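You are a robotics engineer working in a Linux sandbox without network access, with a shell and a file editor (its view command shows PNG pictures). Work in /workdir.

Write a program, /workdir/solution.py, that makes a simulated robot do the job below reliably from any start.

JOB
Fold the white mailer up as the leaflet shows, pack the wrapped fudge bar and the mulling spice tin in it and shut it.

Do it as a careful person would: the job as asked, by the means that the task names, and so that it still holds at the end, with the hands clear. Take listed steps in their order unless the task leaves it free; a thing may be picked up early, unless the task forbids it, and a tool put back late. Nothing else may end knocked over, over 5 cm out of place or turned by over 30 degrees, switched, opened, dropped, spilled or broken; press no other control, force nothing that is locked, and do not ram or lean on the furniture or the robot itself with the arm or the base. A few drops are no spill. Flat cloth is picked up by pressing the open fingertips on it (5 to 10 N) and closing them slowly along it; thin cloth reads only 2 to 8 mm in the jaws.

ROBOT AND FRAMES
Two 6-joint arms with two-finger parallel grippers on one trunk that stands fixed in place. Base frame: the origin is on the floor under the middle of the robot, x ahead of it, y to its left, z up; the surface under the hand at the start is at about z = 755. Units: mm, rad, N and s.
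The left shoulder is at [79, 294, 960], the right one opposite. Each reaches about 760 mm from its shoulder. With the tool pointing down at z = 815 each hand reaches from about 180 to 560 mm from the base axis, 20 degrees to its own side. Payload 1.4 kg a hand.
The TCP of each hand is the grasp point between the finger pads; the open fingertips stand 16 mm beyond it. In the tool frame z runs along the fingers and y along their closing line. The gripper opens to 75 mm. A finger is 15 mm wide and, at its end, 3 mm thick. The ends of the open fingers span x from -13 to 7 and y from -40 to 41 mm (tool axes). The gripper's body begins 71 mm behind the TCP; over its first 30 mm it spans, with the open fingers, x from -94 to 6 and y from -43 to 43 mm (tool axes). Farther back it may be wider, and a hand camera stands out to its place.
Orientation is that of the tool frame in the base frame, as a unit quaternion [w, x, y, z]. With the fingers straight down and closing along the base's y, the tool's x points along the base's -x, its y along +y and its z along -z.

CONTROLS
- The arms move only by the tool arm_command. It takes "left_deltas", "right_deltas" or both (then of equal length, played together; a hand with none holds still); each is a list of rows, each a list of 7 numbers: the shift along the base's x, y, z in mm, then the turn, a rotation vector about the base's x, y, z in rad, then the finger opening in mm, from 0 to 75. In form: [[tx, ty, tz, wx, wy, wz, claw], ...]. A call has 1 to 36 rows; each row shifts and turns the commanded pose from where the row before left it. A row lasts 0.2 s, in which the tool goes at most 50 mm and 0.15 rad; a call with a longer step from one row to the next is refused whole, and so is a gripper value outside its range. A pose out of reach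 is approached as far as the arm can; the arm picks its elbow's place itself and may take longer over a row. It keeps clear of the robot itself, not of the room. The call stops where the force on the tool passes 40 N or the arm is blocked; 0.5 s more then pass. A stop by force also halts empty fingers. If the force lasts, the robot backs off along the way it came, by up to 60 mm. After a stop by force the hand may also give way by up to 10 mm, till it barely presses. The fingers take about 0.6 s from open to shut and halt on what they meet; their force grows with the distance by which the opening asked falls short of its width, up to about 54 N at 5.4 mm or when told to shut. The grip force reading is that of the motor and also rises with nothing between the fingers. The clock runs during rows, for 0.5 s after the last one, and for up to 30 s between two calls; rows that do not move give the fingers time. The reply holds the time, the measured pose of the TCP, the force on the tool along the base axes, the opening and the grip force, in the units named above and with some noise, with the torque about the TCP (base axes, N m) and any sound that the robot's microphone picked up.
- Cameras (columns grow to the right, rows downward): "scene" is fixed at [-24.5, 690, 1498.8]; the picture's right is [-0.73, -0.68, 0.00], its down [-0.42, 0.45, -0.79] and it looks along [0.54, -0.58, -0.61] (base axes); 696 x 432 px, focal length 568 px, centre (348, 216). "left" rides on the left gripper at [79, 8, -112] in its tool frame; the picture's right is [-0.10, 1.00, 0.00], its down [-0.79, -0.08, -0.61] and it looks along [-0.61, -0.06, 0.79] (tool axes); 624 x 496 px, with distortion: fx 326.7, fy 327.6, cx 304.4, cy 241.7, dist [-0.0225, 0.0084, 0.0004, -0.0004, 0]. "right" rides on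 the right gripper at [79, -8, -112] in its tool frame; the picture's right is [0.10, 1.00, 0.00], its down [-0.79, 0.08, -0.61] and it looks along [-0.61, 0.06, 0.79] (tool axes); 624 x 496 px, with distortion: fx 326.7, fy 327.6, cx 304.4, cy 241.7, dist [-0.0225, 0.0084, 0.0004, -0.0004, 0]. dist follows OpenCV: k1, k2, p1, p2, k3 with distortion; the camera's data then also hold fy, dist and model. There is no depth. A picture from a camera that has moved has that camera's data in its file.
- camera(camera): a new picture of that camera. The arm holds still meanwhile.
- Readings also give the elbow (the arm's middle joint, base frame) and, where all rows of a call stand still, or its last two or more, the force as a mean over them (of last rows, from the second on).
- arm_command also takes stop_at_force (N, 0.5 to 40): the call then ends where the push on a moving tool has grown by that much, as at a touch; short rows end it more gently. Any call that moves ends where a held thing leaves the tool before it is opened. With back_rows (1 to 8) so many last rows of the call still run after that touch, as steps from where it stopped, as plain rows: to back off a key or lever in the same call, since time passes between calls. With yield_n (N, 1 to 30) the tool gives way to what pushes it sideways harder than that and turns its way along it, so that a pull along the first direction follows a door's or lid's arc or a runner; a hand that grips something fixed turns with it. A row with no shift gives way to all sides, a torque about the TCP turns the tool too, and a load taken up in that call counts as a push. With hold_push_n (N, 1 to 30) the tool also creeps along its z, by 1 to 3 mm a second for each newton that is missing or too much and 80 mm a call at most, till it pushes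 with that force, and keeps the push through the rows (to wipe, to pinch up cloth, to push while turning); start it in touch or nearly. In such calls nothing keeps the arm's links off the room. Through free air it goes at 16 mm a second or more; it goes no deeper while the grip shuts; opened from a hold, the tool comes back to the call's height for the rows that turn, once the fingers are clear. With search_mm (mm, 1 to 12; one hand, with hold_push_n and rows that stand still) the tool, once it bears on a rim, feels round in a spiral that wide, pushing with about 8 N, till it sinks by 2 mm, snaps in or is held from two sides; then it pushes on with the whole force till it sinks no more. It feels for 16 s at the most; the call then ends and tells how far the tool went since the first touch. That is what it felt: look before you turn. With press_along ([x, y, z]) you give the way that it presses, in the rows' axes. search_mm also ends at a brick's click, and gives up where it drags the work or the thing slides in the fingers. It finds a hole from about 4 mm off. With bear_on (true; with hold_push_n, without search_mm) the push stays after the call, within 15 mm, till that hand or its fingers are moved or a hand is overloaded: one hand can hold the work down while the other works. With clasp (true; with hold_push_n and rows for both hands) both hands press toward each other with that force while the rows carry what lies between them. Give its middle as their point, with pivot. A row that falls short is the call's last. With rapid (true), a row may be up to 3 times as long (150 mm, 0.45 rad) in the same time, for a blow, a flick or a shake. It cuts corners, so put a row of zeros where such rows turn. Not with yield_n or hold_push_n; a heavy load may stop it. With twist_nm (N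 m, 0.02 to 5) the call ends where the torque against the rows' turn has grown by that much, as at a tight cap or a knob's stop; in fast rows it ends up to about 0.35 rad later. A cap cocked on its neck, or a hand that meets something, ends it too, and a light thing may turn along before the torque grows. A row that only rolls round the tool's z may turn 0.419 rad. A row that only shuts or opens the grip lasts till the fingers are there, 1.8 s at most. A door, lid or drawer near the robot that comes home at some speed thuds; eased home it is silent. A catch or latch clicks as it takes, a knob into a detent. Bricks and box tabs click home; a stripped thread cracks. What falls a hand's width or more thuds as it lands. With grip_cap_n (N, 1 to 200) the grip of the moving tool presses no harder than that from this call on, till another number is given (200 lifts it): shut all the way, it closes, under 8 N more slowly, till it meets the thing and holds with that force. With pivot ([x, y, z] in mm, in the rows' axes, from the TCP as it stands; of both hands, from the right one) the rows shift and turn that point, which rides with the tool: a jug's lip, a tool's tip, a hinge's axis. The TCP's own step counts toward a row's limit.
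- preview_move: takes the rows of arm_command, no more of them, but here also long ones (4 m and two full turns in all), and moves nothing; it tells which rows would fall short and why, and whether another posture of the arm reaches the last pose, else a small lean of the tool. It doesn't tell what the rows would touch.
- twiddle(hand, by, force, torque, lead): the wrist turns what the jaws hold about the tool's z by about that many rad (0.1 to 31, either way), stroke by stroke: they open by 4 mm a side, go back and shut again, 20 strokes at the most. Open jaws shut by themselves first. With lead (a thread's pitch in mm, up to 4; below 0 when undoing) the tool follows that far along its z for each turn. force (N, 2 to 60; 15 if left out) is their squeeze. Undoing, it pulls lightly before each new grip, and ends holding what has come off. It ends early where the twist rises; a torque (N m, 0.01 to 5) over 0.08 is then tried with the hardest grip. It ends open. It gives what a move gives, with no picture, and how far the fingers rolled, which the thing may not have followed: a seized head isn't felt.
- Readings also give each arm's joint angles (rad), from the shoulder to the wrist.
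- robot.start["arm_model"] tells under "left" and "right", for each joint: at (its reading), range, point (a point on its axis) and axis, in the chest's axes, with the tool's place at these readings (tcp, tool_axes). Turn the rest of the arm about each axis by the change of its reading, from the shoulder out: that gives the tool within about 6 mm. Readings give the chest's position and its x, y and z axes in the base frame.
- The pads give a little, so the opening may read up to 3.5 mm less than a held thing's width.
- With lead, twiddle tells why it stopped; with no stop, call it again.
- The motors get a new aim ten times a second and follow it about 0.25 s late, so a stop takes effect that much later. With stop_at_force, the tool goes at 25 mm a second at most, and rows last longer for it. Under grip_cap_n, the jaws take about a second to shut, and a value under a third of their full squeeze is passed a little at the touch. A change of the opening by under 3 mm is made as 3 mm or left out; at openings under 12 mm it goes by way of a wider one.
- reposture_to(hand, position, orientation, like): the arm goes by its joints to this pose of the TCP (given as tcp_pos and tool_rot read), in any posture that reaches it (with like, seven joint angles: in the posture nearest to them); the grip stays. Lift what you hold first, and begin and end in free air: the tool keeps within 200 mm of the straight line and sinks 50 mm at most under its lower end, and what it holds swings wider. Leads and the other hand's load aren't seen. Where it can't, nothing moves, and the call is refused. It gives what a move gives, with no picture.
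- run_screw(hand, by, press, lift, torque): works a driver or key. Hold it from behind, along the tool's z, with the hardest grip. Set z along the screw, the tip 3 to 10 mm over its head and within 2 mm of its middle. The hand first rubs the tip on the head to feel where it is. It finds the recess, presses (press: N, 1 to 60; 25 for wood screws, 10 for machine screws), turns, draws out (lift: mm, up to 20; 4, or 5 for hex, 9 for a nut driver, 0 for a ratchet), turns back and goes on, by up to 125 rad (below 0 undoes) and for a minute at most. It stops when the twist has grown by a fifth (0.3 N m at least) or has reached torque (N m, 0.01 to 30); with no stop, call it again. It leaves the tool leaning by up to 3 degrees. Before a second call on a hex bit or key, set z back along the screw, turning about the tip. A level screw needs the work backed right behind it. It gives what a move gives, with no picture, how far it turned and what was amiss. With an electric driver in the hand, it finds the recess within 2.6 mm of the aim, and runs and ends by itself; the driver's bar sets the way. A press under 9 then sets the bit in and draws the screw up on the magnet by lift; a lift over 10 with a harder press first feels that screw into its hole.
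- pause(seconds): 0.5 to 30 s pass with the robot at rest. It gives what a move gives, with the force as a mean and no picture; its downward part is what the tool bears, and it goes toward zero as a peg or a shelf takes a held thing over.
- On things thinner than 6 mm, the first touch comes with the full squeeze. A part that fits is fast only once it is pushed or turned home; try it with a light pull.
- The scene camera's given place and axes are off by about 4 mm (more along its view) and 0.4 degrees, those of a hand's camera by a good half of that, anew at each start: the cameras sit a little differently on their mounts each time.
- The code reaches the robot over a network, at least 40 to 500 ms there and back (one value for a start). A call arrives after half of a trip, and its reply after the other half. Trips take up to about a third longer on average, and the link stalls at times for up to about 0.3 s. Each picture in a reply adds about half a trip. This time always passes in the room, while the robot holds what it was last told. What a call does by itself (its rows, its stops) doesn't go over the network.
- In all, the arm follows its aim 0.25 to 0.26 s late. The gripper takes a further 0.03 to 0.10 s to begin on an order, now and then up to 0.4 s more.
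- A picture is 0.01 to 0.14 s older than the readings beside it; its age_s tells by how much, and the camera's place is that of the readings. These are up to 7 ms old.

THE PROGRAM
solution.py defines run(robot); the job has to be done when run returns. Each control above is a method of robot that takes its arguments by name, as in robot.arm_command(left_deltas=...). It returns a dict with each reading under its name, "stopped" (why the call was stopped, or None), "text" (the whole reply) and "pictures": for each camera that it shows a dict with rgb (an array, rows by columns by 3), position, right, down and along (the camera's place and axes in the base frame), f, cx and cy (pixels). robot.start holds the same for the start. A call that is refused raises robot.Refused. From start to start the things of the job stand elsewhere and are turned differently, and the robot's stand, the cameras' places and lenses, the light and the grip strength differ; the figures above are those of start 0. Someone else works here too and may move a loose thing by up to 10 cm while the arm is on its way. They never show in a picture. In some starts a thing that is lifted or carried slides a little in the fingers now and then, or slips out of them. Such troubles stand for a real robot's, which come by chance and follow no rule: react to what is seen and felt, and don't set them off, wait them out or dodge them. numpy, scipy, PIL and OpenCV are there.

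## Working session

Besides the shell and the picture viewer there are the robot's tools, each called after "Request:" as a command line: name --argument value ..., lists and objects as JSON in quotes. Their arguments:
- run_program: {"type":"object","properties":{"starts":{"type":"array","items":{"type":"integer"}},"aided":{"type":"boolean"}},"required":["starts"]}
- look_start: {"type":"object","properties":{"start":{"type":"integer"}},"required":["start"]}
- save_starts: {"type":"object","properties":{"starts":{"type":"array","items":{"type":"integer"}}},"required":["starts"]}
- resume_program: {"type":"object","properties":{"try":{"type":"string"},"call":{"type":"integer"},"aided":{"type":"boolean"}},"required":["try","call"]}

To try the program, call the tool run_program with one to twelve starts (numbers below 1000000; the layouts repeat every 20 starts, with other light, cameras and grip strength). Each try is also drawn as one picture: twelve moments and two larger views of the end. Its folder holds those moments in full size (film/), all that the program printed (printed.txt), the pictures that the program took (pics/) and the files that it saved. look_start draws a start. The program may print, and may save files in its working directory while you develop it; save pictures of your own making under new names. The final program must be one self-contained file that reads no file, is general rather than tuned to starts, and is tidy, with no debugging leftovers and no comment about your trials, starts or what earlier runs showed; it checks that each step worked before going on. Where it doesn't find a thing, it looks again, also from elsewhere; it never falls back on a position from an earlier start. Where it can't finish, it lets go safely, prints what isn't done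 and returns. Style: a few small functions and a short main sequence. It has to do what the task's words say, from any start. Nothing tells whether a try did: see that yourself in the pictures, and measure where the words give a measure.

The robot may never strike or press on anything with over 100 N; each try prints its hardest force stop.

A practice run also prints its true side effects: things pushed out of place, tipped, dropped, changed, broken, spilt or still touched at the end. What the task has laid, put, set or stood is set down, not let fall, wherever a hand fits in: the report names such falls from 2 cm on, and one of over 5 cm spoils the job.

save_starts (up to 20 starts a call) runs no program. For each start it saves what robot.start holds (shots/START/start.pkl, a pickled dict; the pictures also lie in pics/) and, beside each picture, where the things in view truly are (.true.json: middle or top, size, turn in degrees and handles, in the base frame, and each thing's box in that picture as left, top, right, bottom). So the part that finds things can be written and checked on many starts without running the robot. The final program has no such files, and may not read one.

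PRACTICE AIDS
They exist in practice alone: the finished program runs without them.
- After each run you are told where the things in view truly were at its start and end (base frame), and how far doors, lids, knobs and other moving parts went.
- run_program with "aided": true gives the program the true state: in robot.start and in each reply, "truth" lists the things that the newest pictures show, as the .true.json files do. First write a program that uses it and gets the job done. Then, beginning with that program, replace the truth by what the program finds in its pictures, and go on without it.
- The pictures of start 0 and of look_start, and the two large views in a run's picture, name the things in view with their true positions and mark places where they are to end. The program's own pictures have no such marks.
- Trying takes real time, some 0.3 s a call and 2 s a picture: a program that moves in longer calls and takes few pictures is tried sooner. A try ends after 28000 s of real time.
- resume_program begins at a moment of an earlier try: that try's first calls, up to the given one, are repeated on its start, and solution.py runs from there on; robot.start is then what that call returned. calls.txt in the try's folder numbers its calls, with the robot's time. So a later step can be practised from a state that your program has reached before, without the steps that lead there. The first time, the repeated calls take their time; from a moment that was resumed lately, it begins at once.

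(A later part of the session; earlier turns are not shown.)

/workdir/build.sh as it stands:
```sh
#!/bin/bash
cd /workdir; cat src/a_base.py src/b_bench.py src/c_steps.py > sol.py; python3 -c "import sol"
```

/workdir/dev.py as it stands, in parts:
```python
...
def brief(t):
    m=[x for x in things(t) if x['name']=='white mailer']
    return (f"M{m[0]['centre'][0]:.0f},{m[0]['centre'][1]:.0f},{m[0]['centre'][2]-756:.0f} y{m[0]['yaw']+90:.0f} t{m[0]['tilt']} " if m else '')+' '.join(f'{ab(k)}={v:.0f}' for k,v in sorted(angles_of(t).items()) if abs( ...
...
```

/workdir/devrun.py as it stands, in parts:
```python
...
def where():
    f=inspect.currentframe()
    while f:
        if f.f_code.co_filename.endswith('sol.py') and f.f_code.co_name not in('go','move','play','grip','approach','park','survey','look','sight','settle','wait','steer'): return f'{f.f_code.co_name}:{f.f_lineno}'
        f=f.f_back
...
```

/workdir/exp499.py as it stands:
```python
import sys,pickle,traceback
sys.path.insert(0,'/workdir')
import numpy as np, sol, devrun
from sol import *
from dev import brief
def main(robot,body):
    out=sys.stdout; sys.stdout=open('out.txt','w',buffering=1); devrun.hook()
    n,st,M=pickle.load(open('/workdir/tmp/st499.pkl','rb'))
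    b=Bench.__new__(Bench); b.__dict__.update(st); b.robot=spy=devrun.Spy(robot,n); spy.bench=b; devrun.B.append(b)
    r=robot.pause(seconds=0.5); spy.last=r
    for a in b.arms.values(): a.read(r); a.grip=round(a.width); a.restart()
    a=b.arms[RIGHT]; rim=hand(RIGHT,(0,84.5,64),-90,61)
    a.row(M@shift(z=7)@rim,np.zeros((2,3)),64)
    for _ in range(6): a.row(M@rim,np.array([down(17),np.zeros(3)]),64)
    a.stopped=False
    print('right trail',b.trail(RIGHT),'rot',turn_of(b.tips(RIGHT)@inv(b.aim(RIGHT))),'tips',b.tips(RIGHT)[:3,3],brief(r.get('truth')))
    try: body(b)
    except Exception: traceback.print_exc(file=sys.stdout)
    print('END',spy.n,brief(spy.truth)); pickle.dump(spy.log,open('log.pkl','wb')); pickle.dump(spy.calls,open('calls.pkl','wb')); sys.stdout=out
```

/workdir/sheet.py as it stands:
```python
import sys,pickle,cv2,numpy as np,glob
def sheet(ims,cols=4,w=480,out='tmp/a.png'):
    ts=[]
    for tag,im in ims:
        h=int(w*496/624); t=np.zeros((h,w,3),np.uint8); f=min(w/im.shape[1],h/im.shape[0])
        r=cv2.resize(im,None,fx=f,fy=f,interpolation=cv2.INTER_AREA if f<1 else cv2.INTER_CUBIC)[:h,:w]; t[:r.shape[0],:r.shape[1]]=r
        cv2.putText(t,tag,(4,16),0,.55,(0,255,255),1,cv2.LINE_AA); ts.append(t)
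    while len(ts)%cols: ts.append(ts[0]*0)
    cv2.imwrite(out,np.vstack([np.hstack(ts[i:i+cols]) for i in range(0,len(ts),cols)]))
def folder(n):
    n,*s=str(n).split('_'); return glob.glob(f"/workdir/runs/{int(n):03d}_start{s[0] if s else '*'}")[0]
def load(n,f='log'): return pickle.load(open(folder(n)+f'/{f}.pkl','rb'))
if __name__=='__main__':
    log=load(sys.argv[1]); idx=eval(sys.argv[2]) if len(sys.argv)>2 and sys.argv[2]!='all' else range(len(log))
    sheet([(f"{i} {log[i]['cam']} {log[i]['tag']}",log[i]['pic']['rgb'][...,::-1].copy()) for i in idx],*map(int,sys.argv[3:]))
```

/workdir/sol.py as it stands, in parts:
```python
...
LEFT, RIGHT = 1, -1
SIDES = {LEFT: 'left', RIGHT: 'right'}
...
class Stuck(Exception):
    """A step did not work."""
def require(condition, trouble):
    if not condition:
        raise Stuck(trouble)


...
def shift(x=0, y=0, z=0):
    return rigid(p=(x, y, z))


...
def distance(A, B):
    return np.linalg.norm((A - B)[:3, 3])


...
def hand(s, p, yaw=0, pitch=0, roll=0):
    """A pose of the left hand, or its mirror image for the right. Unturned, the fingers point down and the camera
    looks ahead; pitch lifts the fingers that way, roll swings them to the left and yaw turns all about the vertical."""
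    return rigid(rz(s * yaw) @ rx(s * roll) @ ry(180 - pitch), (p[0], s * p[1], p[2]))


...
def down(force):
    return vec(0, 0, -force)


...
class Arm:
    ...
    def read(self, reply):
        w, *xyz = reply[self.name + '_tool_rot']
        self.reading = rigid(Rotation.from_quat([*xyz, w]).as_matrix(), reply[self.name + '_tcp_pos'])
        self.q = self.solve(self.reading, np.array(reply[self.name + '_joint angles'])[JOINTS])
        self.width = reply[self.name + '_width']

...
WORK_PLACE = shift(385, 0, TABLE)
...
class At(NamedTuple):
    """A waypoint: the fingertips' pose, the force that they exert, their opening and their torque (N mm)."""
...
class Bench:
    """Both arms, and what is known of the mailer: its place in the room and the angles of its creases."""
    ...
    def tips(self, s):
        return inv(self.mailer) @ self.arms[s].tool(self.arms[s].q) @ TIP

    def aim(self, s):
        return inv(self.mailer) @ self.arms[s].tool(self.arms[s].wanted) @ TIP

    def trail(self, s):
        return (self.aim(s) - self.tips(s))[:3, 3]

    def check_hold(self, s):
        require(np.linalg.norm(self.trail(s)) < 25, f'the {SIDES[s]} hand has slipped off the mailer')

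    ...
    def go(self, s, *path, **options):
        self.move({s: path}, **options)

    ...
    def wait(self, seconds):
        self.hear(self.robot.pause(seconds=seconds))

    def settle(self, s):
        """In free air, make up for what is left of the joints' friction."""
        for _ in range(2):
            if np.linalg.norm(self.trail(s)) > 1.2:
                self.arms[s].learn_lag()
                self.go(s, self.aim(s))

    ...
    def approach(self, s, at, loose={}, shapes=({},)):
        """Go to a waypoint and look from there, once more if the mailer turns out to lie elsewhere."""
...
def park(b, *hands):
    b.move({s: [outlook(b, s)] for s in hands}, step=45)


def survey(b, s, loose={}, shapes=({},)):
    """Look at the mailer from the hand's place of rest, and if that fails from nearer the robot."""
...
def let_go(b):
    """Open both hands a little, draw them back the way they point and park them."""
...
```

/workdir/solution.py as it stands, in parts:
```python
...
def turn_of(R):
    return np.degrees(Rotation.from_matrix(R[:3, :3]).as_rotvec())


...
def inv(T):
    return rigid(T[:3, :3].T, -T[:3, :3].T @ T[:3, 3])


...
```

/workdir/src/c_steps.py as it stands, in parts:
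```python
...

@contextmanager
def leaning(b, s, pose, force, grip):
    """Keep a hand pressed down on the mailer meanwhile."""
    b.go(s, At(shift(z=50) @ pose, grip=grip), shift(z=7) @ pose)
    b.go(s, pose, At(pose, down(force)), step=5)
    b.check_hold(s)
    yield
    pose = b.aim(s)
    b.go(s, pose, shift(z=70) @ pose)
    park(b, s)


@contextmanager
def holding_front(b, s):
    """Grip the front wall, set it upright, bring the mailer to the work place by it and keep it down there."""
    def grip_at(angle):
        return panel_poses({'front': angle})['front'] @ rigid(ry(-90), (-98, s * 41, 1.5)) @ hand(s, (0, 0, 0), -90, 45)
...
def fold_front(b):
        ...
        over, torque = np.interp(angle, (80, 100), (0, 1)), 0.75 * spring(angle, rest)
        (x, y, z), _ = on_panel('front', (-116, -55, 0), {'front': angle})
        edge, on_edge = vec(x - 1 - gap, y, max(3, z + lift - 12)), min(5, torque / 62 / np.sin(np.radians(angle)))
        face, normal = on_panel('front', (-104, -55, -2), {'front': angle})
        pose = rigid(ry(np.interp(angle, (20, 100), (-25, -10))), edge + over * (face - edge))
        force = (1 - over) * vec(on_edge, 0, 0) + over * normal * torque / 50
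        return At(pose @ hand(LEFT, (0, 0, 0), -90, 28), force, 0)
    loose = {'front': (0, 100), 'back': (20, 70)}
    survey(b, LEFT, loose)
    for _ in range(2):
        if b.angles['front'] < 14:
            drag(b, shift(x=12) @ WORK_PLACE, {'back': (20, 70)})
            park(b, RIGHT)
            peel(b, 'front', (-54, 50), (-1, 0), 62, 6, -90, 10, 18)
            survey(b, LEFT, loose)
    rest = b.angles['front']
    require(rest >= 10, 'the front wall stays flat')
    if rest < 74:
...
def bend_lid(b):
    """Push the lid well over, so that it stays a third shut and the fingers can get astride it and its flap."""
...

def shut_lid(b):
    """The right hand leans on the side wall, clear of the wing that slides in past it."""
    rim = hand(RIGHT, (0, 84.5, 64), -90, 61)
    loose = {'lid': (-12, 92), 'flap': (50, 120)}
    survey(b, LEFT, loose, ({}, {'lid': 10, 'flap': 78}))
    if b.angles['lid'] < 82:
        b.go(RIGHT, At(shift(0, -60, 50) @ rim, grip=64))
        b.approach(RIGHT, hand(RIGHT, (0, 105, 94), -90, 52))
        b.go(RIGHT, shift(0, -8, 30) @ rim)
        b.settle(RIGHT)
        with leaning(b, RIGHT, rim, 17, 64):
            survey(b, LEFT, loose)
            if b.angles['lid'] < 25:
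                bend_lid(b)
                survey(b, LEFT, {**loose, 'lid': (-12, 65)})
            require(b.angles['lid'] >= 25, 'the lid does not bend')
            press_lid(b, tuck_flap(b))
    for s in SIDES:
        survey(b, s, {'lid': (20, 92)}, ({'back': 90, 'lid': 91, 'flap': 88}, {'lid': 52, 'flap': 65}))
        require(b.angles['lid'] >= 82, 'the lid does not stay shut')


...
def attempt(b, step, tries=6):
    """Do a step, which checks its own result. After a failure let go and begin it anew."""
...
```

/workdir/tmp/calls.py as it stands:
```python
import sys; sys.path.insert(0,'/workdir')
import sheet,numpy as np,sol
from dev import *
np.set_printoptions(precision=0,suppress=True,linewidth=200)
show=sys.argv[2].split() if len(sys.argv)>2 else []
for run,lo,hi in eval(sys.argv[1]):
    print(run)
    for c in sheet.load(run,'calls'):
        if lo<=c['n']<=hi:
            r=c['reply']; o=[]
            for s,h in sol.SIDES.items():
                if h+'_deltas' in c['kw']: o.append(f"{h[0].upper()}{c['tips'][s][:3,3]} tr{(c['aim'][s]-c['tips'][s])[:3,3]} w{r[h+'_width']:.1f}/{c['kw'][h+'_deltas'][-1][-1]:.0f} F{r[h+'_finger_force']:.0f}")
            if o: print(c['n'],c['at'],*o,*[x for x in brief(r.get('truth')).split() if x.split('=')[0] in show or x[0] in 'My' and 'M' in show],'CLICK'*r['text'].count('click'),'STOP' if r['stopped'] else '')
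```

```bash
cd /workdir; cp runs/076_start213/solution.py solution.py; python3 tmp/calls.py "[('80_213',518,592)]" "RT lid RW M" | cut -c1-125; python3 - <<'E'
import sheet,numpy as np,sol
np.set_printoptions(precision=1,suppress=True,linewidth=200)
for c in sheet.load('80_213','calls'):
    if 'aim' in c and c['n'] in (524,525,*range(527,535),551,552,*range(554,560),574,575,580,585): print(c['n'],c['tips'][-1][:3,3],sol.turn_of(c['tips'][-1]@sol.inv(c['aim'][-1])))
E
```

```text
80_213
518 shut_lid:1517 R[  -0. -144.  113.] tr[ 0. -0.  1.] w63.8/64 F0 M358,-1,0 y3 lid=2 RT=81 RW=91  
519 shut_lid:1518 R[  -2. -105.   88.] tr[ 2. -0.  6.] w63.8/64 F0 M358,-1,0 y3 lid=2 RT=81 RW=91  
521 shut_lid:1519 R[ -1. -93.  93.] tr[1. 1. 1.] w63.8/64 F0 M358,-1,0 y3 lid=2 RT=81 RW=91  
522 shut_lid:1520 R[ -0. -91.  94.] tr[ 0. -1. -0.] w63.8/64 F0 M358,-1,0 y3 lid=2 RT=81 RW=91  
523 leaning:846 R[ -1. -85.  70.] tr[1. 0. 1.] w63.8/64 F0 M358,-1,0 y3 lid=2 RT=81 RW=91  
524 leaning:847 R[ -5. -89.  58.] tr[5. 5. 6.] w63.6/64 F0 M358,-1,0 y3 lid=2 RT=81 RW=91  
525 shut_lid:1522 L[-11. 153. 188.] tr[ 1. -3.  2.] w0.0/0 F45 M358,-1,0 y3 lid=2 RT=81 RW=91  
527 bend_lid:1476 L[ 60.   4. 203.] tr[ 1. -4.  3.] w0.0/0 F45 M358,-1,0 y3 lid=2 RT=81 RW=91  
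528 bend_lid:1477 L[ 61.   1. 205.] tr[ 1. -1.  1.] w0.0/0 F46 M358,-1,0 y3 lid=2 RT=81 RW=91  
529 bend_lid:1477 L[ 63.  -2. 207.] tr[-1.  2. -1.] w0.0/0 F45 M358,-1,0 y3 lid=2 RT=81 RW=91  
530 bend_lid:1478 L[ 60.  -1. 150.] tr[1. 1. 1.] w0.0/0 F45 M358,-1,0 y3 lid=2 RT=81 RW=91  
531 bend_lid:1481 L[ 47.  -1. 147.] tr[-1.  1.  3.] w0.0/0 F46 M358,-1,0 y3 lid=6 RT=81 RW=91  
532 bend_lid:1481 L[ 35.  -1. 147.] tr[-4.  1.  1.] w0.0/0 F45 M358,-1,0 y3 lid=13 RT=81 RW=91  
533 bend_lid:1481 L[  4.   3. 138.] tr[13. -3.  4.] w0.0/0 F45 M314,0,1 y5 lid=7 RT=81 RW=91  
534 let_go:786 L[  6.   4. 138.] tr[-2. -1.  1.] w12.0/12 F0 M301,-2,0 y5 lid=3 RT=81 RW=91  
535 let_go:787 L[  5.  34. 200.] tr[ 1. -2.  2.] w12.0/12 F0 M301,-2,0 y5 lid=2 RT=81 RW=91  
536 let_go:789 L[ -9. 153. 190.] tr[-1. -3.  0.] w0.0/0 F46 M301,-2,0 y5 lid=2 RT=81 RW=91  
537 let_go:786 R[ -52. -121.    9.] tr[-1. -0. -1.] w74.9/75 F0 M301,-2,0 y5 lid=2 RT=81 RW=91  
538 let_go:787 R[ -47. -175.   52.] tr[-0.  1.  2.] w74.9/75 F0 M301,-2,0 y5 lid=2 RT=81 RW=91  
539 let_go:789 R[ -11. -150.  189.] tr[ 1. -0.  1.] w0.0/0 F45 M301,-2,0 y5 lid=2 RT=81 RW=91  
540 shut_lid:1515 L[-10. 153. 189.] tr[-0. -3.  1.] w0.0/0 F46 M301,-2,0 y5 lid=2 RT=81 RW=91  
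542 shut_lid:1515 L[-12. 151. 189.] tr[ 2. -1.  1.] w0.0/0 F45 M301,-2,0 y5 lid=2 RT=81 RW=91  
544 shut_lid:1517 R[  -1. -144.  113.] tr[ 1. -1.  1.] w63.6/64 F0 M301,-2,0 y5 lid=2 RT=81 RW=91  
545 shut_lid:1518 R[  -2. -105.   93.] tr[2. 0. 1.] w63.6/64 F0 M301,-2,0 y5 lid=2 RT=81 RW=91  
547 shut_lid:1519 R[ -2. -93.  92.] tr[2. 1. 2.] w63.6/64 F0 M301,-2,0 y5 lid=2 RT=81 RW=91  
548 shut_lid:1520 R[ -2. -92.  94.] tr[ 2. -1.  0.] w63.6/64 F0 M301,-2,0 y5 lid=2 RT=81 RW=91  
549 shut_lid:1520 R[  0. -93.  94.] tr[-0.  1.  0.] w63.6/64 F0 M301,-2,0 y5 lid=2 RT=81 RW=91  
550 leaning:846 R[  0. -85.  71.] tr[-0.  0.  0.] w63.6/64 F0 M301,-2,0 y5 lid=2 RT=81 RW=91  
551 leaning:847 R[ -4. -88.  59.] tr[4. 4. 5.] w63.6/64 F0 M301,-2,0 y5 lid=2 RT=81 RW=91  
552 shut_lid:1522 L[-12. 152. 189.] tr[ 2. -2.  1.] w0.0/0 F45 M301,-2,0 y5 lid=2 RT=81 RW=91  
554 bend_lid:1476 L[ 58.   1. 205.] tr[ 1. -1.  1.] w0.0/0 F44 M301,-2,0 y5 lid=2 RT=81 RW=91  
555 bend_lid:1477 L[ 59.   0. 205.] tr[-0. -0.  1.] w0.0/0 F45 M301,-2,0 y5 lid=2 RT=81 RW=91  
556 bend_lid:1478 L[ 57.   2. 151.] tr[ 2. -2.  0.] w0.0/0 F46 M301,-2,0 y5 lid=2 RT=81 RW=91  
557 bend_lid:1481 L[ 45.   3. 148.] tr[-2. -3.  2.] w0.0/0 F45 M301,-2,0 y5 lid=6 RT=81 RW=91  
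558 bend_lid:1481 L[ 28.   1. 146.] tr[ 1. -1.  1.] w0.0/0 F45 M295,0,2 y6 lid=6 RT=81 RW=91  
559 let_go:786 L[ 30.   2. 146.] tr[-2. -1. -0.] w12.0/12 F0 M295,0,4 y6 lid=4 RT=81 RW=91  
560 let_go:787 L[ 26.  34. 207.] tr[ 2. -3.  3.] w12.0/12 F0 M295,0,0 y6 RT=81 RW=91  
561 let_go:789 L[-10. 154. 190.] tr[ 0. -4.  0.] w0.0/0 F45 M295,0,0 y6 RT=81 RW=91  
562 let_go:786 R[ -50. -128.   10.] tr[0. 1. 2.] w74.7/75 F0 M295,0,0 y6 RT=81 RW=91  
563 let_go:787 R[ -44. -180.   60.] tr[-0.  1. -1.] w74.7/75 F0 M295,0,0 y6 RT=81 RW=91  
564 let_go:789 R[ -13. -151.  190.] tr[3. 1. 0.] w0.0/0 F43 M295,0,0 y6 RT=81 RW=91  
565 shut_lid:1515 L[-13. 156. 188.] tr[ 3. -6.  2.] w0.0/0 F45 M295,0,0 y6 RT=81 RW=91  
567 shut_lid:1517 R[  -2. -145.  112.] tr[2. 0. 2.] w63.6/64 F0 M295,0,0 y6 RT=81 RW=91  
568 shut_lid:1518 R[  -1. -105.   94.] tr[1. 0. 0.] w63.6/64 F0 M295,0,0 y6 RT=81 RW=91  
570 shut_lid:1519 R[ -2. -93.  93.] tr[2. 1. 1.] w63.6/64 F0 M295,0,0 y6 RT=81 RW=91  
571 shut_lid:1520 R[  2. -91.  94.] tr[-2. -2. -0.] w63.6/64 F0 M295,0,0 y6 RT=81 RW=91  
572 shut_lid:1520 R[ -1. -93.  93.] tr[1. 0. 1.] w63.6/64 F0 M295,0,0 y6 RT=81 RW=91  
573 leaning:846 R[ -2. -85.  70.] tr[2. 1. 1.] w63.6/64 F0 M295,0,0 y6 RT=81 RW=91  
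574 leaning:847 R[ -7. -88.  60.] tr[7. 4. 4.] w63.6/64 F0 M295,0,0 y6 RT=81 RW=91  
575 shut_lid:1522 L[-11. 154. 189.] tr[ 1. -4.  1.] w0.0/0 F45 M295,0,0 y6 RT=81 RW=91  
577 bend_lid:1476 L[ 60.   2. 205.] tr[ 2. -2.  1.] w0.0/0 F45 M295,0,0 y6 RT=81 RW=91  
578 bend_lid:1477 L[ 63.   1. 205.] tr[-2. -1.  1.] w0.0/0 F45 M295,0,0 y6 RT=81 RW=91  
579 bend_lid:1477 L[ 62.   1. 205.] tr[-1. -1.  1.] w0.0/0 F45 M295,0,0 y6 RT=81 RW=91  
580 bend_lid:1478 L[ 60.   3. 150.] tr[ 2. -3.  1.] w0.0/0 F45 M295,0,0 y6 RT=81 RW=91  
581 bend_lid:1481 L[ 48.   3. 147.] tr[-2. -3.  3.] w0.0/0 F45 M295,0,0 y6 lid=5 RT=81 RW=91  
582 bend_lid:1481 L[ 33.   2. 147.] tr[-2. -2.  0.] w0.0/0 F46 M295,0,0 y6 lid=13 RT=81 RW=91  
583 bend_lid:1481 L[ 19.   2. 142.] tr[-2. -2. -0.] w0.0/0 F45 M295,0,0 y6 lid=23 RT=81 RW=91  
584 bend_lid:1481 L[  0.   1. 133.] tr[ 4. -1.  2.] w0.0/0 F46 M294,0,0 y6 lid=36 RT=81 RW=91  
585 bend_lid:1481 L[-10.   1. 125.] tr[ 2. -1.  0.] w0.0/0 F45 M294,0,0 y6 lid=45 RT=81 RW=91  
586 bend_lid:1481 L[-18.   1. 114.] tr[ 1. -1. -1.] w0.0/0 F45 M294,0,0 y6 lid=54 RT=81 RW=91  
588 bend_lid:1483 L[ 15.   3. 141.] tr[ 2. -3.  2.] w0.0/0 F45 M294,0,0 y6 lid=31 RT=81 RW=91  
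589 bend_lid:1484 L[ 16.   2. 191.] tr[ 1. -2.  1.] w0.0/0 F45 M294,0,0 y6 lid=31 RT=81 RW=91  
590 shut_lid:1525 L[-12. 152. 188.] tr[ 2. -2.  2.] w0.0/0 F45 M294,0,0 y6 lid=31 RT=81 RW=91  
592 tuck_flap:1492 L[-17.   2. 175.] tr[ 2. -2.  2.] w74.5/74 F0 M294,0,0 y6 lid=31 RT=81 RW=91  
524 [ -4.8 -89.2  58.3] [-0.8  2.4 -0.9]
525 [ -4.8 -89.2  58.3] [-0.8  2.4 -0.9]
527 [ -5.6 -88.7  58.3] [-0.8  2.4 -0.9]
528 [ -5.6 -88.7  58.2] [-0.8  2.4 -0.9]
529 [ -5.6 -88.7  58.2] [-0.8  2.4 -0.9]
530 [ -5.6 -88.7  58.2] [-0.8  2.4 -0.9]
531 [ -5.6 -88.7  58.2] [-0.8  2.4 -0.9]
532 [ -5.7 -88.6  58.2] [-0.8  2.4 -0.9]
533 [ -52.9 -120.9    8.5] [-11.9  13.4  -3.3]
534 [ -52.9 -120.9    8.5] [-12.1  13.4  -3.3]
551 [ -4.5 -88.2  59.4] [-0.8  1.6 -0.4]
552 [ -4.1 -88.3  59.5] [-0.7  1.6 -0.6]
554 [ -7.  -90.2  58.6] [-0.7  2.2 -0.8]
555 [ -7.  -90.3  58.6] [-0.7  2.3 -0.9]
556 [ -7.1 -90.3  58.5] [-0.7  2.3 -0.9]
557 [ -7.1 -90.4  58.5] [-0.7  2.3 -0.9]
558 [ -33.3 -110.6   28.5] [-7.8  8.8 -2.7]
559 [ -49.2 -127.1   12.3] [-13.4  12.   -3.7]
574 [ -6.7 -88.1  59.9] [-0.7  1.5 -0.2]
575 [ -6.9 -88.   60. ] [-0.7  1.6 -0.1]
580 [ -8.5 -88.9  60. ] [-0.6  1.5 -0.2]
585 [ -8.7 -88.9  60. ] [-0.6  1.5 -0.2]
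```

View /workdir/runs/080_start213/film.png

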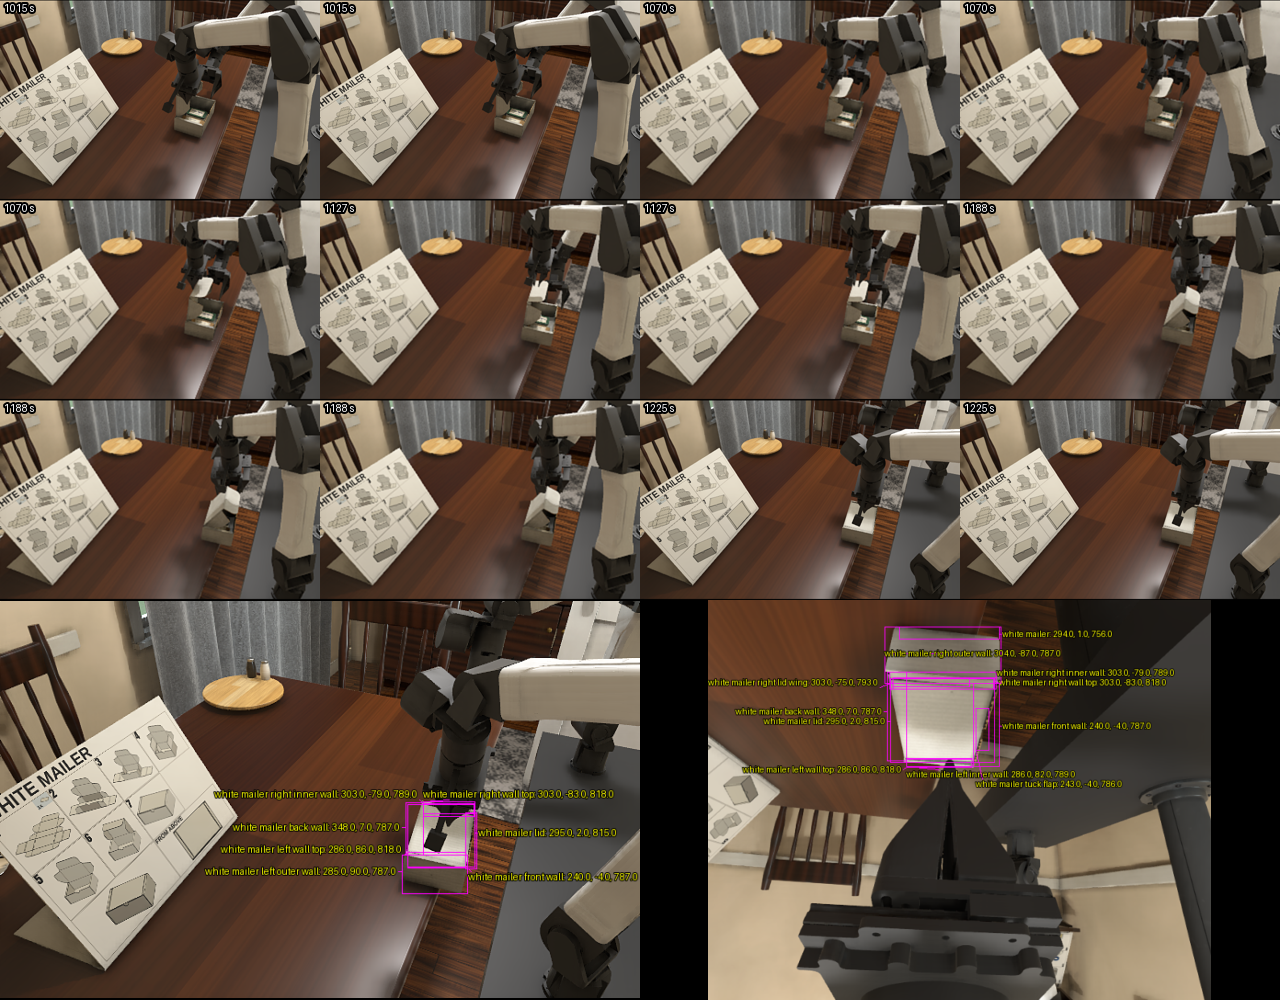

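```bash
cd /workdir; python3 - <<'E'
p='src/c_steps.py'; s=open(p).read()
old=s[s.index("@contextmanager\ndef leaning"):s.index("    yield\n")]
new='''@contextmanager
def leaning(b, s, pose, force, grip, line=None):
    """Keep a hand pressed down on the mailer meanwhile. The soft arm drifts as it takes up the load: given a line
    (a value of y), the hand is set down anew until its fingertips rest on it."""
    b.go(s, At(shift(z=50) @ pose, grip=grip), shift(z=7) @ pose)
    for _ in range(5):
        b.go(s, pose, At(pose, down(force)), step=5)
        b.check_hold(s)
        miss = 0 if line is None else line - b.tips(s)[1, 3]
        if abs(miss) < 1.2:
            break
        pose = shift(y=np.clip(0.8 * miss, -2, 2)) @ pose
        b.go(s, b.aim(s), shift(z=30) @ pose, shift(z=7) @ pose)
    else:
        raise Stuck(f'the {SIDES[s]} hand does not come to rest where it should')
'''
s=s.replace(old,new)
old=s[s.index("def shut_lid(b):"):s.index("            survey(b, LEFT, loose)\n            if b.angles['lid'] < 25")]
new='''def shut_lid(b):
    """The right hand leans on the narrow top of the side wall, clear of the wing that slides in past it."""
    rim = hand(RIGHT, (0, 84.5, 64), -90, 61)
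    loose = {'lid': (-12, 92), 'flap': (50, 120)}
    survey(b, LEFT, loose, ({}, {'lid': 10, 'flap': 78}))
    if b.angles['lid'] < 20 and distance(b.mailer, WORK_PLACE) > 20:
        with holding_front(b, LEFT):
            survey(b, RIGHT, loose)
    if b.angles['lid'] < 82:
        b.go(RIGHT, At(shift(0, -60, 50) @ rim, grip=64))
        b.approach(RIGHT, hand(RIGHT, (0, 105, 94), -90, 52))
        b.go(RIGHT, shift(0, -8, 30) @ rim)
        b.settle(RIGHT)
        with leaning(b, RIGHT, rim, 17, 64, line=-86.5):
'''
s=s.replace(old,new); open(p,'w').write(s)
E
./build.sh; diff sol.py runs/076_start213/solution.py | head -80
cat > solution.py <<'E'
import sys
sys.path.insert(0,'/workdir')
import exp499,devrun,sol
from sol import *
def body(b):
    check=Bench.check_hold; n=[0]
    def check2(b,s):
        print('   hold',b.robot.n,devrun.where(),b.tips(s)[:3,3].round(1).tolist(),b.aim(s)[1,3].round(1))
        check(b,s); n[0]+=1
        if n[0]==2:
            a=b.aim(RIGHT); b.go(RIGHT,At(shift(y=-14)@a,down(17))); print('induced',b.trail(RIGHT),devrun.brief(b.robot.truth))
    Bench.check_hold=check2
    try: bend_lid(b)
    except Stuck as e: print('Trouble',e,devrun.brief(b.robot.truth)); let_go(b)
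    print(attempt(b,shut_lid))
def run(robot): exp499.main(robot,body)
E
```

```text
633,635d632
<     def check_hold(self, s):
<         require(np.linalg.norm(self.trail(s)) < 25, f'the {SIDES[s]} hand has slipped off the mailer')
< 
659c656
<     def steer(self, paths, limit=5, holder=None):
---
>     def steer(self, paths, limit=5):
661,662c658
<         paths maps a hand to its waypoints and to the axes along which it makes up for that.
<         It stops if the holder, a hand that leans on the mailer, slips off."""
---
>         paths maps a hand to its waypoints and to the axes along which it makes up for that."""
667,668d662
<             if holder:
<                 self.check_hold(holder)
844,846c838,839
< def leaning(b, s, pose, force, grip, line=None):
<     """Keep a hand pressed down on the mailer meanwhile. The soft arm drifts as it takes up the load: given a line
<     (a value of y), the hand is set down anew until its fingertips rest on it."""
---
> def leaning(b, s, pose, force, grip):
>     """Keep a hand pressed down on the mailer meanwhile."""
848,857c841,842
<     for _ in range(5):
<         b.go(s, pose, At(pose, down(force)), step=5)
<         b.check_hold(s)
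<         miss = 0 if line is None else line - b.tips(s)[1, 3]
<         if abs(miss) < 1.2:
<             break
<         pose = shift(y=np.clip(0.8 * miss, -2, 2)) @ pose
<         b.go(s, b.aim(s), shift(z=30) @ pose, shift(z=7) @ pose)
<     else:
<         raise Stuck(f'the {SIDES[s]} hand does not come to rest where it should')
---
>     b.go(s, pose, At(pose, down(force)), step=5)
>     require(np.linalg.norm(b.trail(s)) < 25, f'the {SIDES[s]} hand has slipped off the mailer')
1490c1475
<     b.steer({LEFT: (path, (1, 0, 1))}, 3, holder=RIGHT)
---
>     b.steer({LEFT: (path, (1, 0, 1))}, 3)
1521c1506
<     """The right hand leans on the narrow top of the side wall, clear of the wing that slides in past it."""
---
>     """The right hand leans on the side wall, clear of the wing that slides in past it."""
1525,1527d1509
<     if b.angles['lid'] < 20 and distance(b.mailer, WORK_PLACE) > 20:
<         with holding_front(b, LEFT):
<             survey(b, RIGHT, loose)
1533c1515
<         with leaning(b, RIGHT, rim, 17, 64, line=-86.5):
---
>         with leaning(b, RIGHT, rim, 17, 64):
```

Request:
resume_program --try "076_start213" --call 499 --aided true

```text
start 213: the program ran to its end; ended at 1182 s after 92 calls; force stops 0; side effects: none; picture: runs/081_start213/film.png
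truly, at the start (base frame, mm): white mailer middle [425.0, 30.0, 756.0], turned -90.0 degrees; wrapped fudge bar middle [556.0, 348.0, 764.0], turned -9.0 degrees; white mailer inside top [429.0, 30.0, 758.0], turned -90.0 degrees; mulling spice tin middle [565.0, -311.0, 764.0], turned -96.0 degrees; white mailer left front ear middle [342.0, 139.0, 756.0], turned to -0.0 degrees (shut 90.0, open 0.0); white mailer right front ear middle [342.0, -79.0, 756.0], turned to -0.0 degrees (shut 90.0, open 0.0); white mailer right wall top middle [425.0, -123.0, 756.0], turned to 0.0 degrees (shut 90.0, open 0.0); white mailer right inner wall middle [425.0, -156.0, 756.0], turned to 0.0 degrees (shut 90.0, open 0.0); white mailer right outer wall middle [425.0, -89.0, 756.0], turned to -0.0 degrees (shut 90.0, open 0.0); white mailer left outer wall middle [425.0, 149.0, 756.0], turned to -0.0 degrees (shut 90.0, open 0.0); white mailer front wall middle [341.0, 30.0, 756.0], turned to 0.0 degrees (shut 90.0, open 0.0); white mailer left wall top middle [425.0, 183.0, 756.0], turned to 0.0 degrees (shut 90.0, open 0.0); white mailer left inner wall middle [425.0, 216.0, 756.0], turned to 0.0 degrees (shut 90.0, open 0.0); white mailer right back ear middle [508.0, -79.0, 756.0], turned to 0.0 degrees (shut 90.0, open 0.0); white mailer left back ear middle [508.0, 139.0, 756.0], turned to 0.0 degrees (shut 90.0, open 0.0); white mailer back wall middle [510.0, 30.0, 756.0], turned to -0.0 degrees (shut 90.0, open 0.0)
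truly, at the end (base frame, mm): white mailer middle [394.0, 1.0, 756.0], turned -90.0 degrees; white mailer left wall top middle [394.0, 86.0, 818.0], turned to 80.3 degrees (shut 90.0, open 0.0); white mailer right wall top middle [394.0, -85.0, 818.0], turned to 80.9 degrees (shut 90.0, open 0.0); white mailer left lid wing middle [395.0, 77.0, 793.0], turned to 92.9 degrees (shut 90.0, open 0.0); white mailer left outer wall middle [394.0, 89.0, 787.0], turned to 89.6 degrees (shut 90.0, open 0.0); white mailer right lid wing middle [395.0, -76.0, 793.0], turned to 91.0 degrees (shut 90.0, open 0.0); white mailer right outer wall middle [394.0, -88.0, 787.0], turned to 89.6 degrees (shut 90.0, open 0.0); white mailer left inner wall middle [394.0, 82.0, 789.0], turned to 98.9 degrees (shut 90.0, open 0.0); white mailer right inner wall middle [394.0, -81.0, 789.0], turned to 98.4 degrees (shut 90.0, open 0.0); white mailer lid middle [394.0, 1.0, 815.0], turned to 91.1 degrees (shut 90.0, open 0.0); white mailer tuck flap middle [343.0, 1.0, 786.0], turned to 88.5 degrees (shut 90.0, open 0.0); white mailer front wall middle [340.0, 1.0, 787.0], turned to 89.2 degrees (shut 90.0, open 0.0); white mailer back wall middle [447.0, 0.0, 787.0], turned to 91.2 degrees (shut 90.0, open 0.0); leaflet middle [805.0, 284.0, 888.0], turned -86.0 degrees
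truly, parts that move: white mailer left front ear turns from 90 (shut) to 0 (open) degrees: -0 at the start, -0 to 89.5 on the way, 89.5 at the end; white mailer right front ear turns from 90 (shut) to 0 (open) degrees: -0 at the start, -0 to 90.1 on the way, 89.6 at the end; white mailer right wall top turns from 90 (shut) to 0 (open) degrees: 0 at the start, 0 to 80.9 on the way, 80.9 at the end; white mailer right inner wall turns from 90 (shut) to 0 (open) degrees: 0 at the start, 0 to 98.5 on the way, 98.4 at the end; white mailer right outer wall turns from 90 (shut) to 0 (open) degrees: -0 at the start, -0 to 90.4 on the way, 89.6 at the end; white mailer left outer wall turns from 90 (shut) to 0 (open) degrees: -0 at the start, -0 to 89.6 on the way, 89.6 at the end; white mailer front wall turns from 90 (shut) to 0 (open) degrees: 0 at the start, 0 to 90.1 on the way, 89.2 at the end; white mailer left wall top turns from 90 (shut) to 0 (open) degrees: 0 at the start, 0 to 80.3 on the way, 80.3 at the end
```

```bash
cd /workdir; cp runs/076_start213/solution.py solution.py; d=$(ls -d runs/*_start213 | tail -1); echo $d; cut -c1-170 $d/out.txt; python3 tmp/calls.py "[('$((10#${d:5:3}))_213',513,550)]" "RT lid RW M front" | cut -c1-135
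```

```text
runs/081_start213
right trail [4. 4. 6.] rot [-1.  2. -1.] tips [ -5. -89.  58.] M397,-1,0 y0 t0 back=90 flap=80 front=89 LO=90 LT=80 LW=93 lid=-1 RFE=90 RI=98 RO=90 RT=81 RW=91
   hold 504 bend_lid:1490 [-4.9, -89.1, 58.3] -84.8
   hold 505 bend_lid:1490 [-4.9, -89.1, 58.3] -84.8
induced [40. 34. 47.] M395,-1,1 y0 t0 back=91 flap=80 front=89 LI=99 LT=80 LW=93 lid=10 RFE=90 RI=98 RO=90 RT=81 RW=91
   hold 507 bend_lid:1490 [-42.3, -135.9, 13.4] -98.8
Trouble the right hand has slipped off the mailer M364,-2,0 y2 t0 back=91 flap=80 front=89 LI=99 LT=80 LW=93 lid=7 RFE=90 RI=98 RO=90 RT=81 RW=91
 #0 515 shut_lid:1524 L 0.17 0.26 0.17 0.26 0.39 0.65 0.42 0.67 M336,-3,2 d-46,-1 err-15,0,0 h1 lid=1/2 flap=84/80
 #1 517 shut_lid:1524 L 0.71 0.71 0.72 0.71 0.73 0.71 0.71 0.71 M337,-3,2 d1,-0 err-14,-0,-0 h1 lid=5/2 flap=78/80
 #2 525 shut_lid:1527 R 0.78 0.78 0.80 0.81 M381,-4,1 d-4,-4 err-13,-2,1 h-1 lid=4/1 flap=78/80
 #3 530 shut_lid:1530 R 0.78 0.78 M379,-5,-1 d-2,-1 err-15,-3,-1 h-0
   hold 535 leaning:850 [-46.8, -120.4, 8.2] -84.5
Trouble: the right hand has slipped off the mailer
 #4 541 shut_lid:1524 L 0.71 0.70 0.70 0.70 0.69 0.70 0.70 0.70 M382,0,-1 d2,5 err-12,1,0 h0 lid=4/1 flap=78/80
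 #5 544 shut_lid:1530 R 0.79 0.79 M379,-4,-1 d-3,-4 err-15,-3,0 h0
   hold 548 leaning:850 [-3.7, -87.8, 58.5] -84.5
   hold 550 leaning:850 [-4.1, -88.9, 58.1] -83.5
   hold 552 leaning:850 [-4.1, -85.8, 59.2] -81.5
 #6 554 shut_lid:1534 L 0.72 0.71 0.73 0.71 M380,-1,-0 d1,2 err-14,-1,-0 h1 lid=3/1 flap=78/80
   hold 559 bend_lid:1490 [-6.2, -87.8, 59.0] -83.7
   hold 560 bend_lid:1490 [-6.2, -87.8, 59.0] -83.7
   hold 561 bend_lid:1490 [-6.3, -87.8, 59.0] -83.7
   hold 562 bend_lid:1490 [-6.3, -87.8, 59.0] -83.7
   hold 563 bend_lid:1490 [-6.3, -87.8, 59.0] -83.7
   hold 564 bend_lid:1490 [-6.3, -87.8, 59.0] -83.7
 #7 569 shut_lid:1537 L 0.67 0.67 0.67 0.67 M381,-2,-1 d1,-1 err-13,-2,-1 h2 lid=34/32 flap=77/80
 #8 588 shut_lid:1541 L 0.80 0.72 0.56 0.69 0.79 0.71 0.56 0.69 M380,2,-0 d-1,4 err-14,1,-0 h2 lid=89/91
 #9 590 shut_lid:1541 R 0.88 0.88 0.65 0.81 M379,1,-0 d-1,-1 err-15,-0,-0 h1 lid=86/91
True
END 590 M394,1,0 y0 t0 back=91 flap=88 front=89 LI=99 LO=90 LT=80 LW=93 lid=91 RI=98 RO=90 RT=81 RW=91
81_213
513 let_go:789 R[ -11. -150.  188.] tr[1. 0. 2.] w0.0/0 F45 M351,-3,0 y2 front=89 lid=2 RT=81 RW=91  
514 shut_lid:1524 L[-10. 154. 188.] tr[ 0. -4.  2.] w0.0/0 F45 M351,-3,0 y2 front=89 lid=2 RT=81 RW=91  
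516 shut_lid:1524 L[-10. 154. 189.] tr[ 0. -4.  1.] w0.0/0 F46 M351,-3,0 y2 front=89 lid=2 RT=81 RW=91  
518 holding_front:870 L[-57.  43.  44.] tr[ 1. -2.  2.] w31.9/32 F0 M351,-3,0 y2 front=90 lid=2 RT=81 RW=91  
519 holding_front:871 L[-57.  43.  44.] tr[ 2. -2.  1.] w2.5/0 F59 M350,-3,1 y2 front=89 lid=1 RT=81 RW=91  
520 holding_front:874 L[-63.  43.  43.] tr[ 7. -2.  2.] w2.5/0 F59 M389,-2,0 y0 front=90 lid=1 RT=81 RW=91  
521 holding_front:875 L[-59.  42.  45.] tr[ 3. -1.  1.] w2.5/0 F59 M394,-2,1 y0 front=89 lid=1 RT=81 RW=91  
522 holding_front:875 L[-59.  42.  44.] tr[ 3. -1.  2.] w2.5/0 F59 M394,-2,1 y0 front=89 lid=1 RT=81 RW=91  
523 holding_front:876 L[-59.  44.  42.] tr[ 4. -3.  4.] w2.5/0 F59 M394,-2,1 y0 front=89 lid=1 RT=81 RW=91  
524 shut_lid:1527 R[ -10. -149.  189.] tr[ 0. -1.  1.] w0.0/0 F46 M394,-2,1 y0 front=89 lid=1 RT=81 RW=91  
526 holding_front:879 L[-65. 118. 144.] tr[ 2. -3.  2.] w30.4/30 F0 M394,-2,0 y0 front=89 lid=1 RT=81 RW=91  
527 holding_front:880 L[-12. 154. 189.] tr[ 2. -4.  1.] w0.0/0 F41 M394,-2,0 y0 front=89 lid=1 RT=81 RW=91  
528 shut_lid:1529 R[  -0. -146.  112.] tr[0. 1. 2.] w63.8/64 F0 M394,-2,0 y0 front=89 lid=1 RT=81 RW=91  
529 shut_lid:1530 R[  -2. -105.   89.] tr[2. 0. 5.] w63.8/64 F0 M394,-2,0 y0 front=89 lid=1 RT=81 RW=91  
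531 shut_lid:1531 R[  0. -93.  93.] tr[-0.  1.  1.] w63.8/64 F0 M394,-2,0 y0 front=89 lid=1 RT=81 RW=91  
532 shut_lid:1532 R[ -1. -92.  93.] tr[ 1. -0.  1.] w63.8/64 F0 M394,-2,0 y0 front=89 lid=1 RT=81 RW=91  
533 shut_lid:1532 R[  1. -93.  95.] tr[-1.  1. -1.] w63.8/64 F0 M394,-2,0 y0 front=89 lid=1 RT=81 RW=91  
534 leaning:847 R[  1. -84.  72.] tr[-1. -0. -1.] w63.8/64 F0 M394,-2,0 y0 front=89 lid=1 RT=81 RW=91  
535 leaning:849 R[ -47. -120.    8.] tr[47. 36. 56.] w63.6/64 F0 M394,-1,0 y-1 front=89 RT=81 RW=91  
536 let_go:789 L[-12. 154. 187.] tr[ 2. -4.  3.] w0.0/0 F40 M394,-1,0 y-1 front=89 RT=81 RW=91  
537 let_go:786 R[ -45. -122.    8.] tr[-2.  1. -1.] w74.7/75 F0 M394,-1,0 y-1 front=89 RT=81 RW=91  
538 let_go:787 R[ -41. -175.   54.] tr[-1.  0. -1.] w74.7/75 F0 M394,-1,0 y-1 front=89 lid=1 RT=81 RW=91  
539 let_go:789 R[ -10. -150.  190.] tr[0. 0. 0.] w0.0/0 F45 M394,-1,0 y-1 front=89 lid=1 RT=81 RW=91  
540 shut_lid:1524 L[-12. 154. 188.] tr[ 2. -4.  2.] w0.0/0 F40 M394,-1,0 y-1 front=89 lid=1 RT=81 RW=91  
542 shut_lid:1529 R[   0. -145.  114.] tr[-0.  1.  0.] w63.8/64 F0 M394,-1,0 y-1 front=89 lid=1 RT=81 RW=91  
543 shut_lid:1530 R[   0. -105.   94.] tr[-0. -0.  0.] w63.8/64 F0 M394,-1,0 y-1 front=89 lid=1 RT=81 RW=91  
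545 shut_lid:1531 R[ -1. -93.  93.] tr[1. 0. 1.] w63.8/64 F0 M394,-1,0 y-1 front=89 lid=1 RT=81 RW=91  
546 shut_lid:1532 R[ -1. -93.  94.] tr[1. 0. 0.] w63.8/64 F0 M394,-1,0 y-1 front=89 lid=1 RT=81 RW=91  
547 leaning:847 R[  1. -85.  71.] tr[-1.  1. -0.] w63.8/64 F0 M394,-1,0 y-1 front=89 lid=1 RT=81 RW=91  
548 leaning:849 R[ -4. -88.  58.] tr[4. 3. 6.] w64.0/64 F0 M394,-1,0 y-1 front=89 lid=1 RT=81 RW=91  
549 leaning:855 R[  1. -84.  71.] tr[-1.  1. -0.] w63.8/64 F0 M394,-1,0 y0 front=89 lid=1 RT=81 RW=91  
550 leaning:849 R[ -4. -89.  58.] tr[4. 5. 6.] w63.6/64 F0 M394,-1,0 y0 front=89 lid=1 RT=81 RW=91  
```

```bash
cd /workdir; python3 - <<'E'
p='src/c_steps.py'; s=open(p).read()
old=s[s.index("@contextmanager\ndef leaning"):s.index("    yield\n")]
new='''def touch_down(b, s, pose, line):
    """Set the fingertips lightly on the mailer. The soft arm drifts meanwhile: given a line (a value of y), they are
    set down anew until they rest on it."""
    for _ in range(6):
        b.go(s, pose, At(pose, down(6)), step=5)
        miss = 0 if line is None else line - b.tips(s)[1, 3]
        if abs(miss) < 1:
            return
        require(abs(miss) < 6, f'the {SIDES[s]} hand has missed its hold')
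        pose = shift(y=np.clip(0.7 * miss, -2, 2)) @ pose
        b.go(s, b.aim(s), shift(z=30) @ pose, shift(z=7) @ pose)
    raise Stuck(f'the {SIDES[s]} hand does not come to rest where it should')


@contextmanager
def leaning(b, s, pose, force, grip, line=None):
    """Keep a hand pressed down on the mailer meanwhile."""
    b.go(s, At(shift(z=50) @ pose, grip=grip), shift(z=7) @ pose)
    touch_down(b, s, pose, line)
    b.go(s, At(b.aim(s), down(force)))
    b.check_hold(s)
'''
s=s.replace(old,new).replace("(0, 84.5, 64), -90, 61)","(0, 83.3, 64), -90, 61)").replace("line=-86.5","line=-86"); open(p,'w').write(s)
E
./build.sh
cat > solution.py <<'E'
import sys
sys.path.insert(0,'/workdir')
import exp499,devrun,sol
from sol import *
def body(b):
    p=b.aim(RIGHT); b.go(RIGHT,p,shift(z=70)@p); park(b,RIGHT)
    for dz in (0,-2.5,2,-4.5):
        rim = hand(RIGHT, (0, 83.3, 64+dz), -90, 61)
        b.go(RIGHT, At(shift(0, -60, 50) @ rim, grip=64))
        b.approach(RIGHT, hand(RIGHT, (0, 105, 94), -90, 52))
        b.go(RIGHT, shift(0, -8, 30) @ rim)
        b.settle(RIGHT)
        try:
            with leaning(b, RIGHT, rim, 17, 64, line=-86): b.wait(3)
        except Stuck as e: print('Trouble',e); let_go(b)
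    print(attempt(b,shut_lid))
def run(robot): exp499.main(robot,body)
E
cat > tmp/ln.py <<'E'
import sys; sys.path.insert(0,'/workdir')
import sheet,numpy as np,sol
from dev import *
for c in sheet.load(sys.argv[1],'calls'):
    f=(c['at'] or '').split(':')[0]
    if f in('touch_down','leaning') and 'aim' in c and c['push'][-1][0][2]<-3:
        print(c['n'],f,'F',round(c['push'][-1][0][2]),'aim',c['aim'][-1][1:3,3].round(1).tolist(),'tips',c['tips'][-1][:3,3].round(1).tolist(),*[x for x in brief(c['reply'].get('truth')).split() if x[:2] in('RT','RW') or x[0]=='M'])
E
```

```text
(no output)
```

Request:
resume_program --try "076_start213" --call 499 --aided true

```text
start 213: the program ran to its end; ended at 1348 s after 198 calls; force stops 1, the hardest at 40 N; side effects: none; picture: runs/082_start213/film.png
truly, at the start (base frame, mm): white mailer middle [425.0, 30.0, 756.0], turned -90.0 degrees; wrapped fudge bar middle [556.0, 348.0, 764.0], turned -9.0 degrees; white mailer inside top [429.0, 30.0, 758.0], turned -90.0 degrees; mulling spice tin middle [565.0, -311.0, 764.0], turned -96.0 degrees; white mailer left front ear middle [342.0, 139.0, 756.0], turned to -0.0 degrees (shut 90.0, open 0.0); white mailer right front ear middle [342.0, -79.0, 756.0], turned to -0.0 degrees (shut 90.0, open 0.0); white mailer right wall top middle [425.0, -123.0, 756.0], turned to 0.0 degrees (shut 90.0, open 0.0); white mailer right inner wall middle [425.0, -156.0, 756.0], turned to 0.0 degrees (shut 90.0, open 0.0); white mailer right outer wall middle [425.0, -89.0, 756.0], turned to -0.0 degrees (shut 90.0, open 0.0); white mailer left outer wall middle [425.0, 149.0, 756.0], turned to -0.0 degrees (shut 90.0, open 0.0); white mailer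 front wall middle [341.0, 30.0, 756.0], turned to 0.0 degrees (shut 90.0, open 0.0); white mailer left wall top middle [425.0, 183.0, 756.0], turned to 0.0 degrees (shut 90.0, open 0.0); white mailer left inner wall middle [425.0, 216.0, 756.0], turned to 0.0 degrees (shut 90.0, open 0.0); white mailer right back ear middle [508.0, -79.0, 756.0], turned to 0.0 degrees (shut 90.0, open 0.0); white mailer left back ear middle [508.0, 139.0, 756.0], turned to 0.0 degrees (shut 90.0, open 0.0); white mailer back wall middle [510.0, 30.0, 756.0], turned to -0.0 degrees (shut 90.0, open 0.0)
truly, at the end (base frame, mm): white mailer middle [389.0, 6.0, 756.0], turned -89.0 degrees; wrapped fudge bar middle [390.0, 35.0, 767.0], turned 0.0 degrees; white mailer inside top [393.0, 6.0, 758.0], turned -89.0 degrees; mulling spice tin middle [396.0, -28.0, 767.0], turned 180.0 degrees; white mailer left lid wing middle [408.0, 83.0, 864.0], turned to 92.6 degrees (shut 90.0, open 0.0); white mailer right lid wing middle [410.0, -70.0, 864.0], turned to 91.2 degrees (shut 90.0, open 0.0); white mailer tuck flap middle [392.0, 6.0, 923.0], turned to 68.2 degrees (shut 90.0, open 0.0); white mailer left wall top middle [388.0, 92.0, 818.0], turned to 80.2 degrees (shut 90.0, open 0.0); white mailer right wall top middle [390.0, -79.0, 818.0], turned to 80.4 degrees (shut 90.0, open 0.0); white mailer lid middle [431.0, 7.0, 869.0], turned to 13.2 degrees (shut 90.0, open 0.0); white mailer left outer wall middle [388.0, 95.0, 787.0], turned to 89.6 degrees (shut 90.0, open 0.0); white mailer left inner wall middle [388.0, 88.0, 789.0], turned to 99.0 degrees (shut 90.0, open 0.0); white mailer left front ear middle [358.0, 91.0, 786.0], turned to 89.5 degrees (shut 90.0, open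 0.0); white mailer right outer wall middle [390.0, -82.0, 787.0], turned to 89.6 degrees (shut 90.0, open 0.0); white mailer right inner wall middle [390.0, -75.0, 789.0], turned to 98.8 degrees (shut 90.0, open 0.0); white mailer right front ear middle [360.0, -79.0, 786.0], turned to 89.6 degrees (shut 90.0, open 0.0)
truly, parts that move: white mailer left front ear turns from 90 (shut) to 0 (open) degrees: -0 at the start, -0 to 89.5 on the way, 89.5 at the end; white mailer right front ear turns from 90 (shut) to 0 (open) degrees: -0 at the start, -0 to 90 on the way, 89.6 at the end; white mailer right wall top turns from 90 (shut) to 0 (open) degrees: 0 at the start, 0 to 80.9 on the way, 80.4 at the end; white mailer right inner wall turns from 90 (shut) to 0 (open) degrees: 0 at the start, 0 to 98.8 on the way, 98.8 at the end; white mailer right outer wall turns from 90 (shut) to 0 (open) degrees: -0 at the start, -0 to 90.4 on the way, 89.6 at the end; white mailer left outer wall turns from 90 (shut) to 0 (open) degrees: -0 at the start, -0 to 89.6 on the way, 89.6 at the end; white mailer front wall turns from 90 (shut) to 0 (open) degrees: 0 at the start, 0 to 89.6 on the way, 89.5 at the end; white mailer left wall top turns from 90 (shut) to 0 (open) degrees: 0 at the start, 0 to 80.3 on the way, 80.2 at the end
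```

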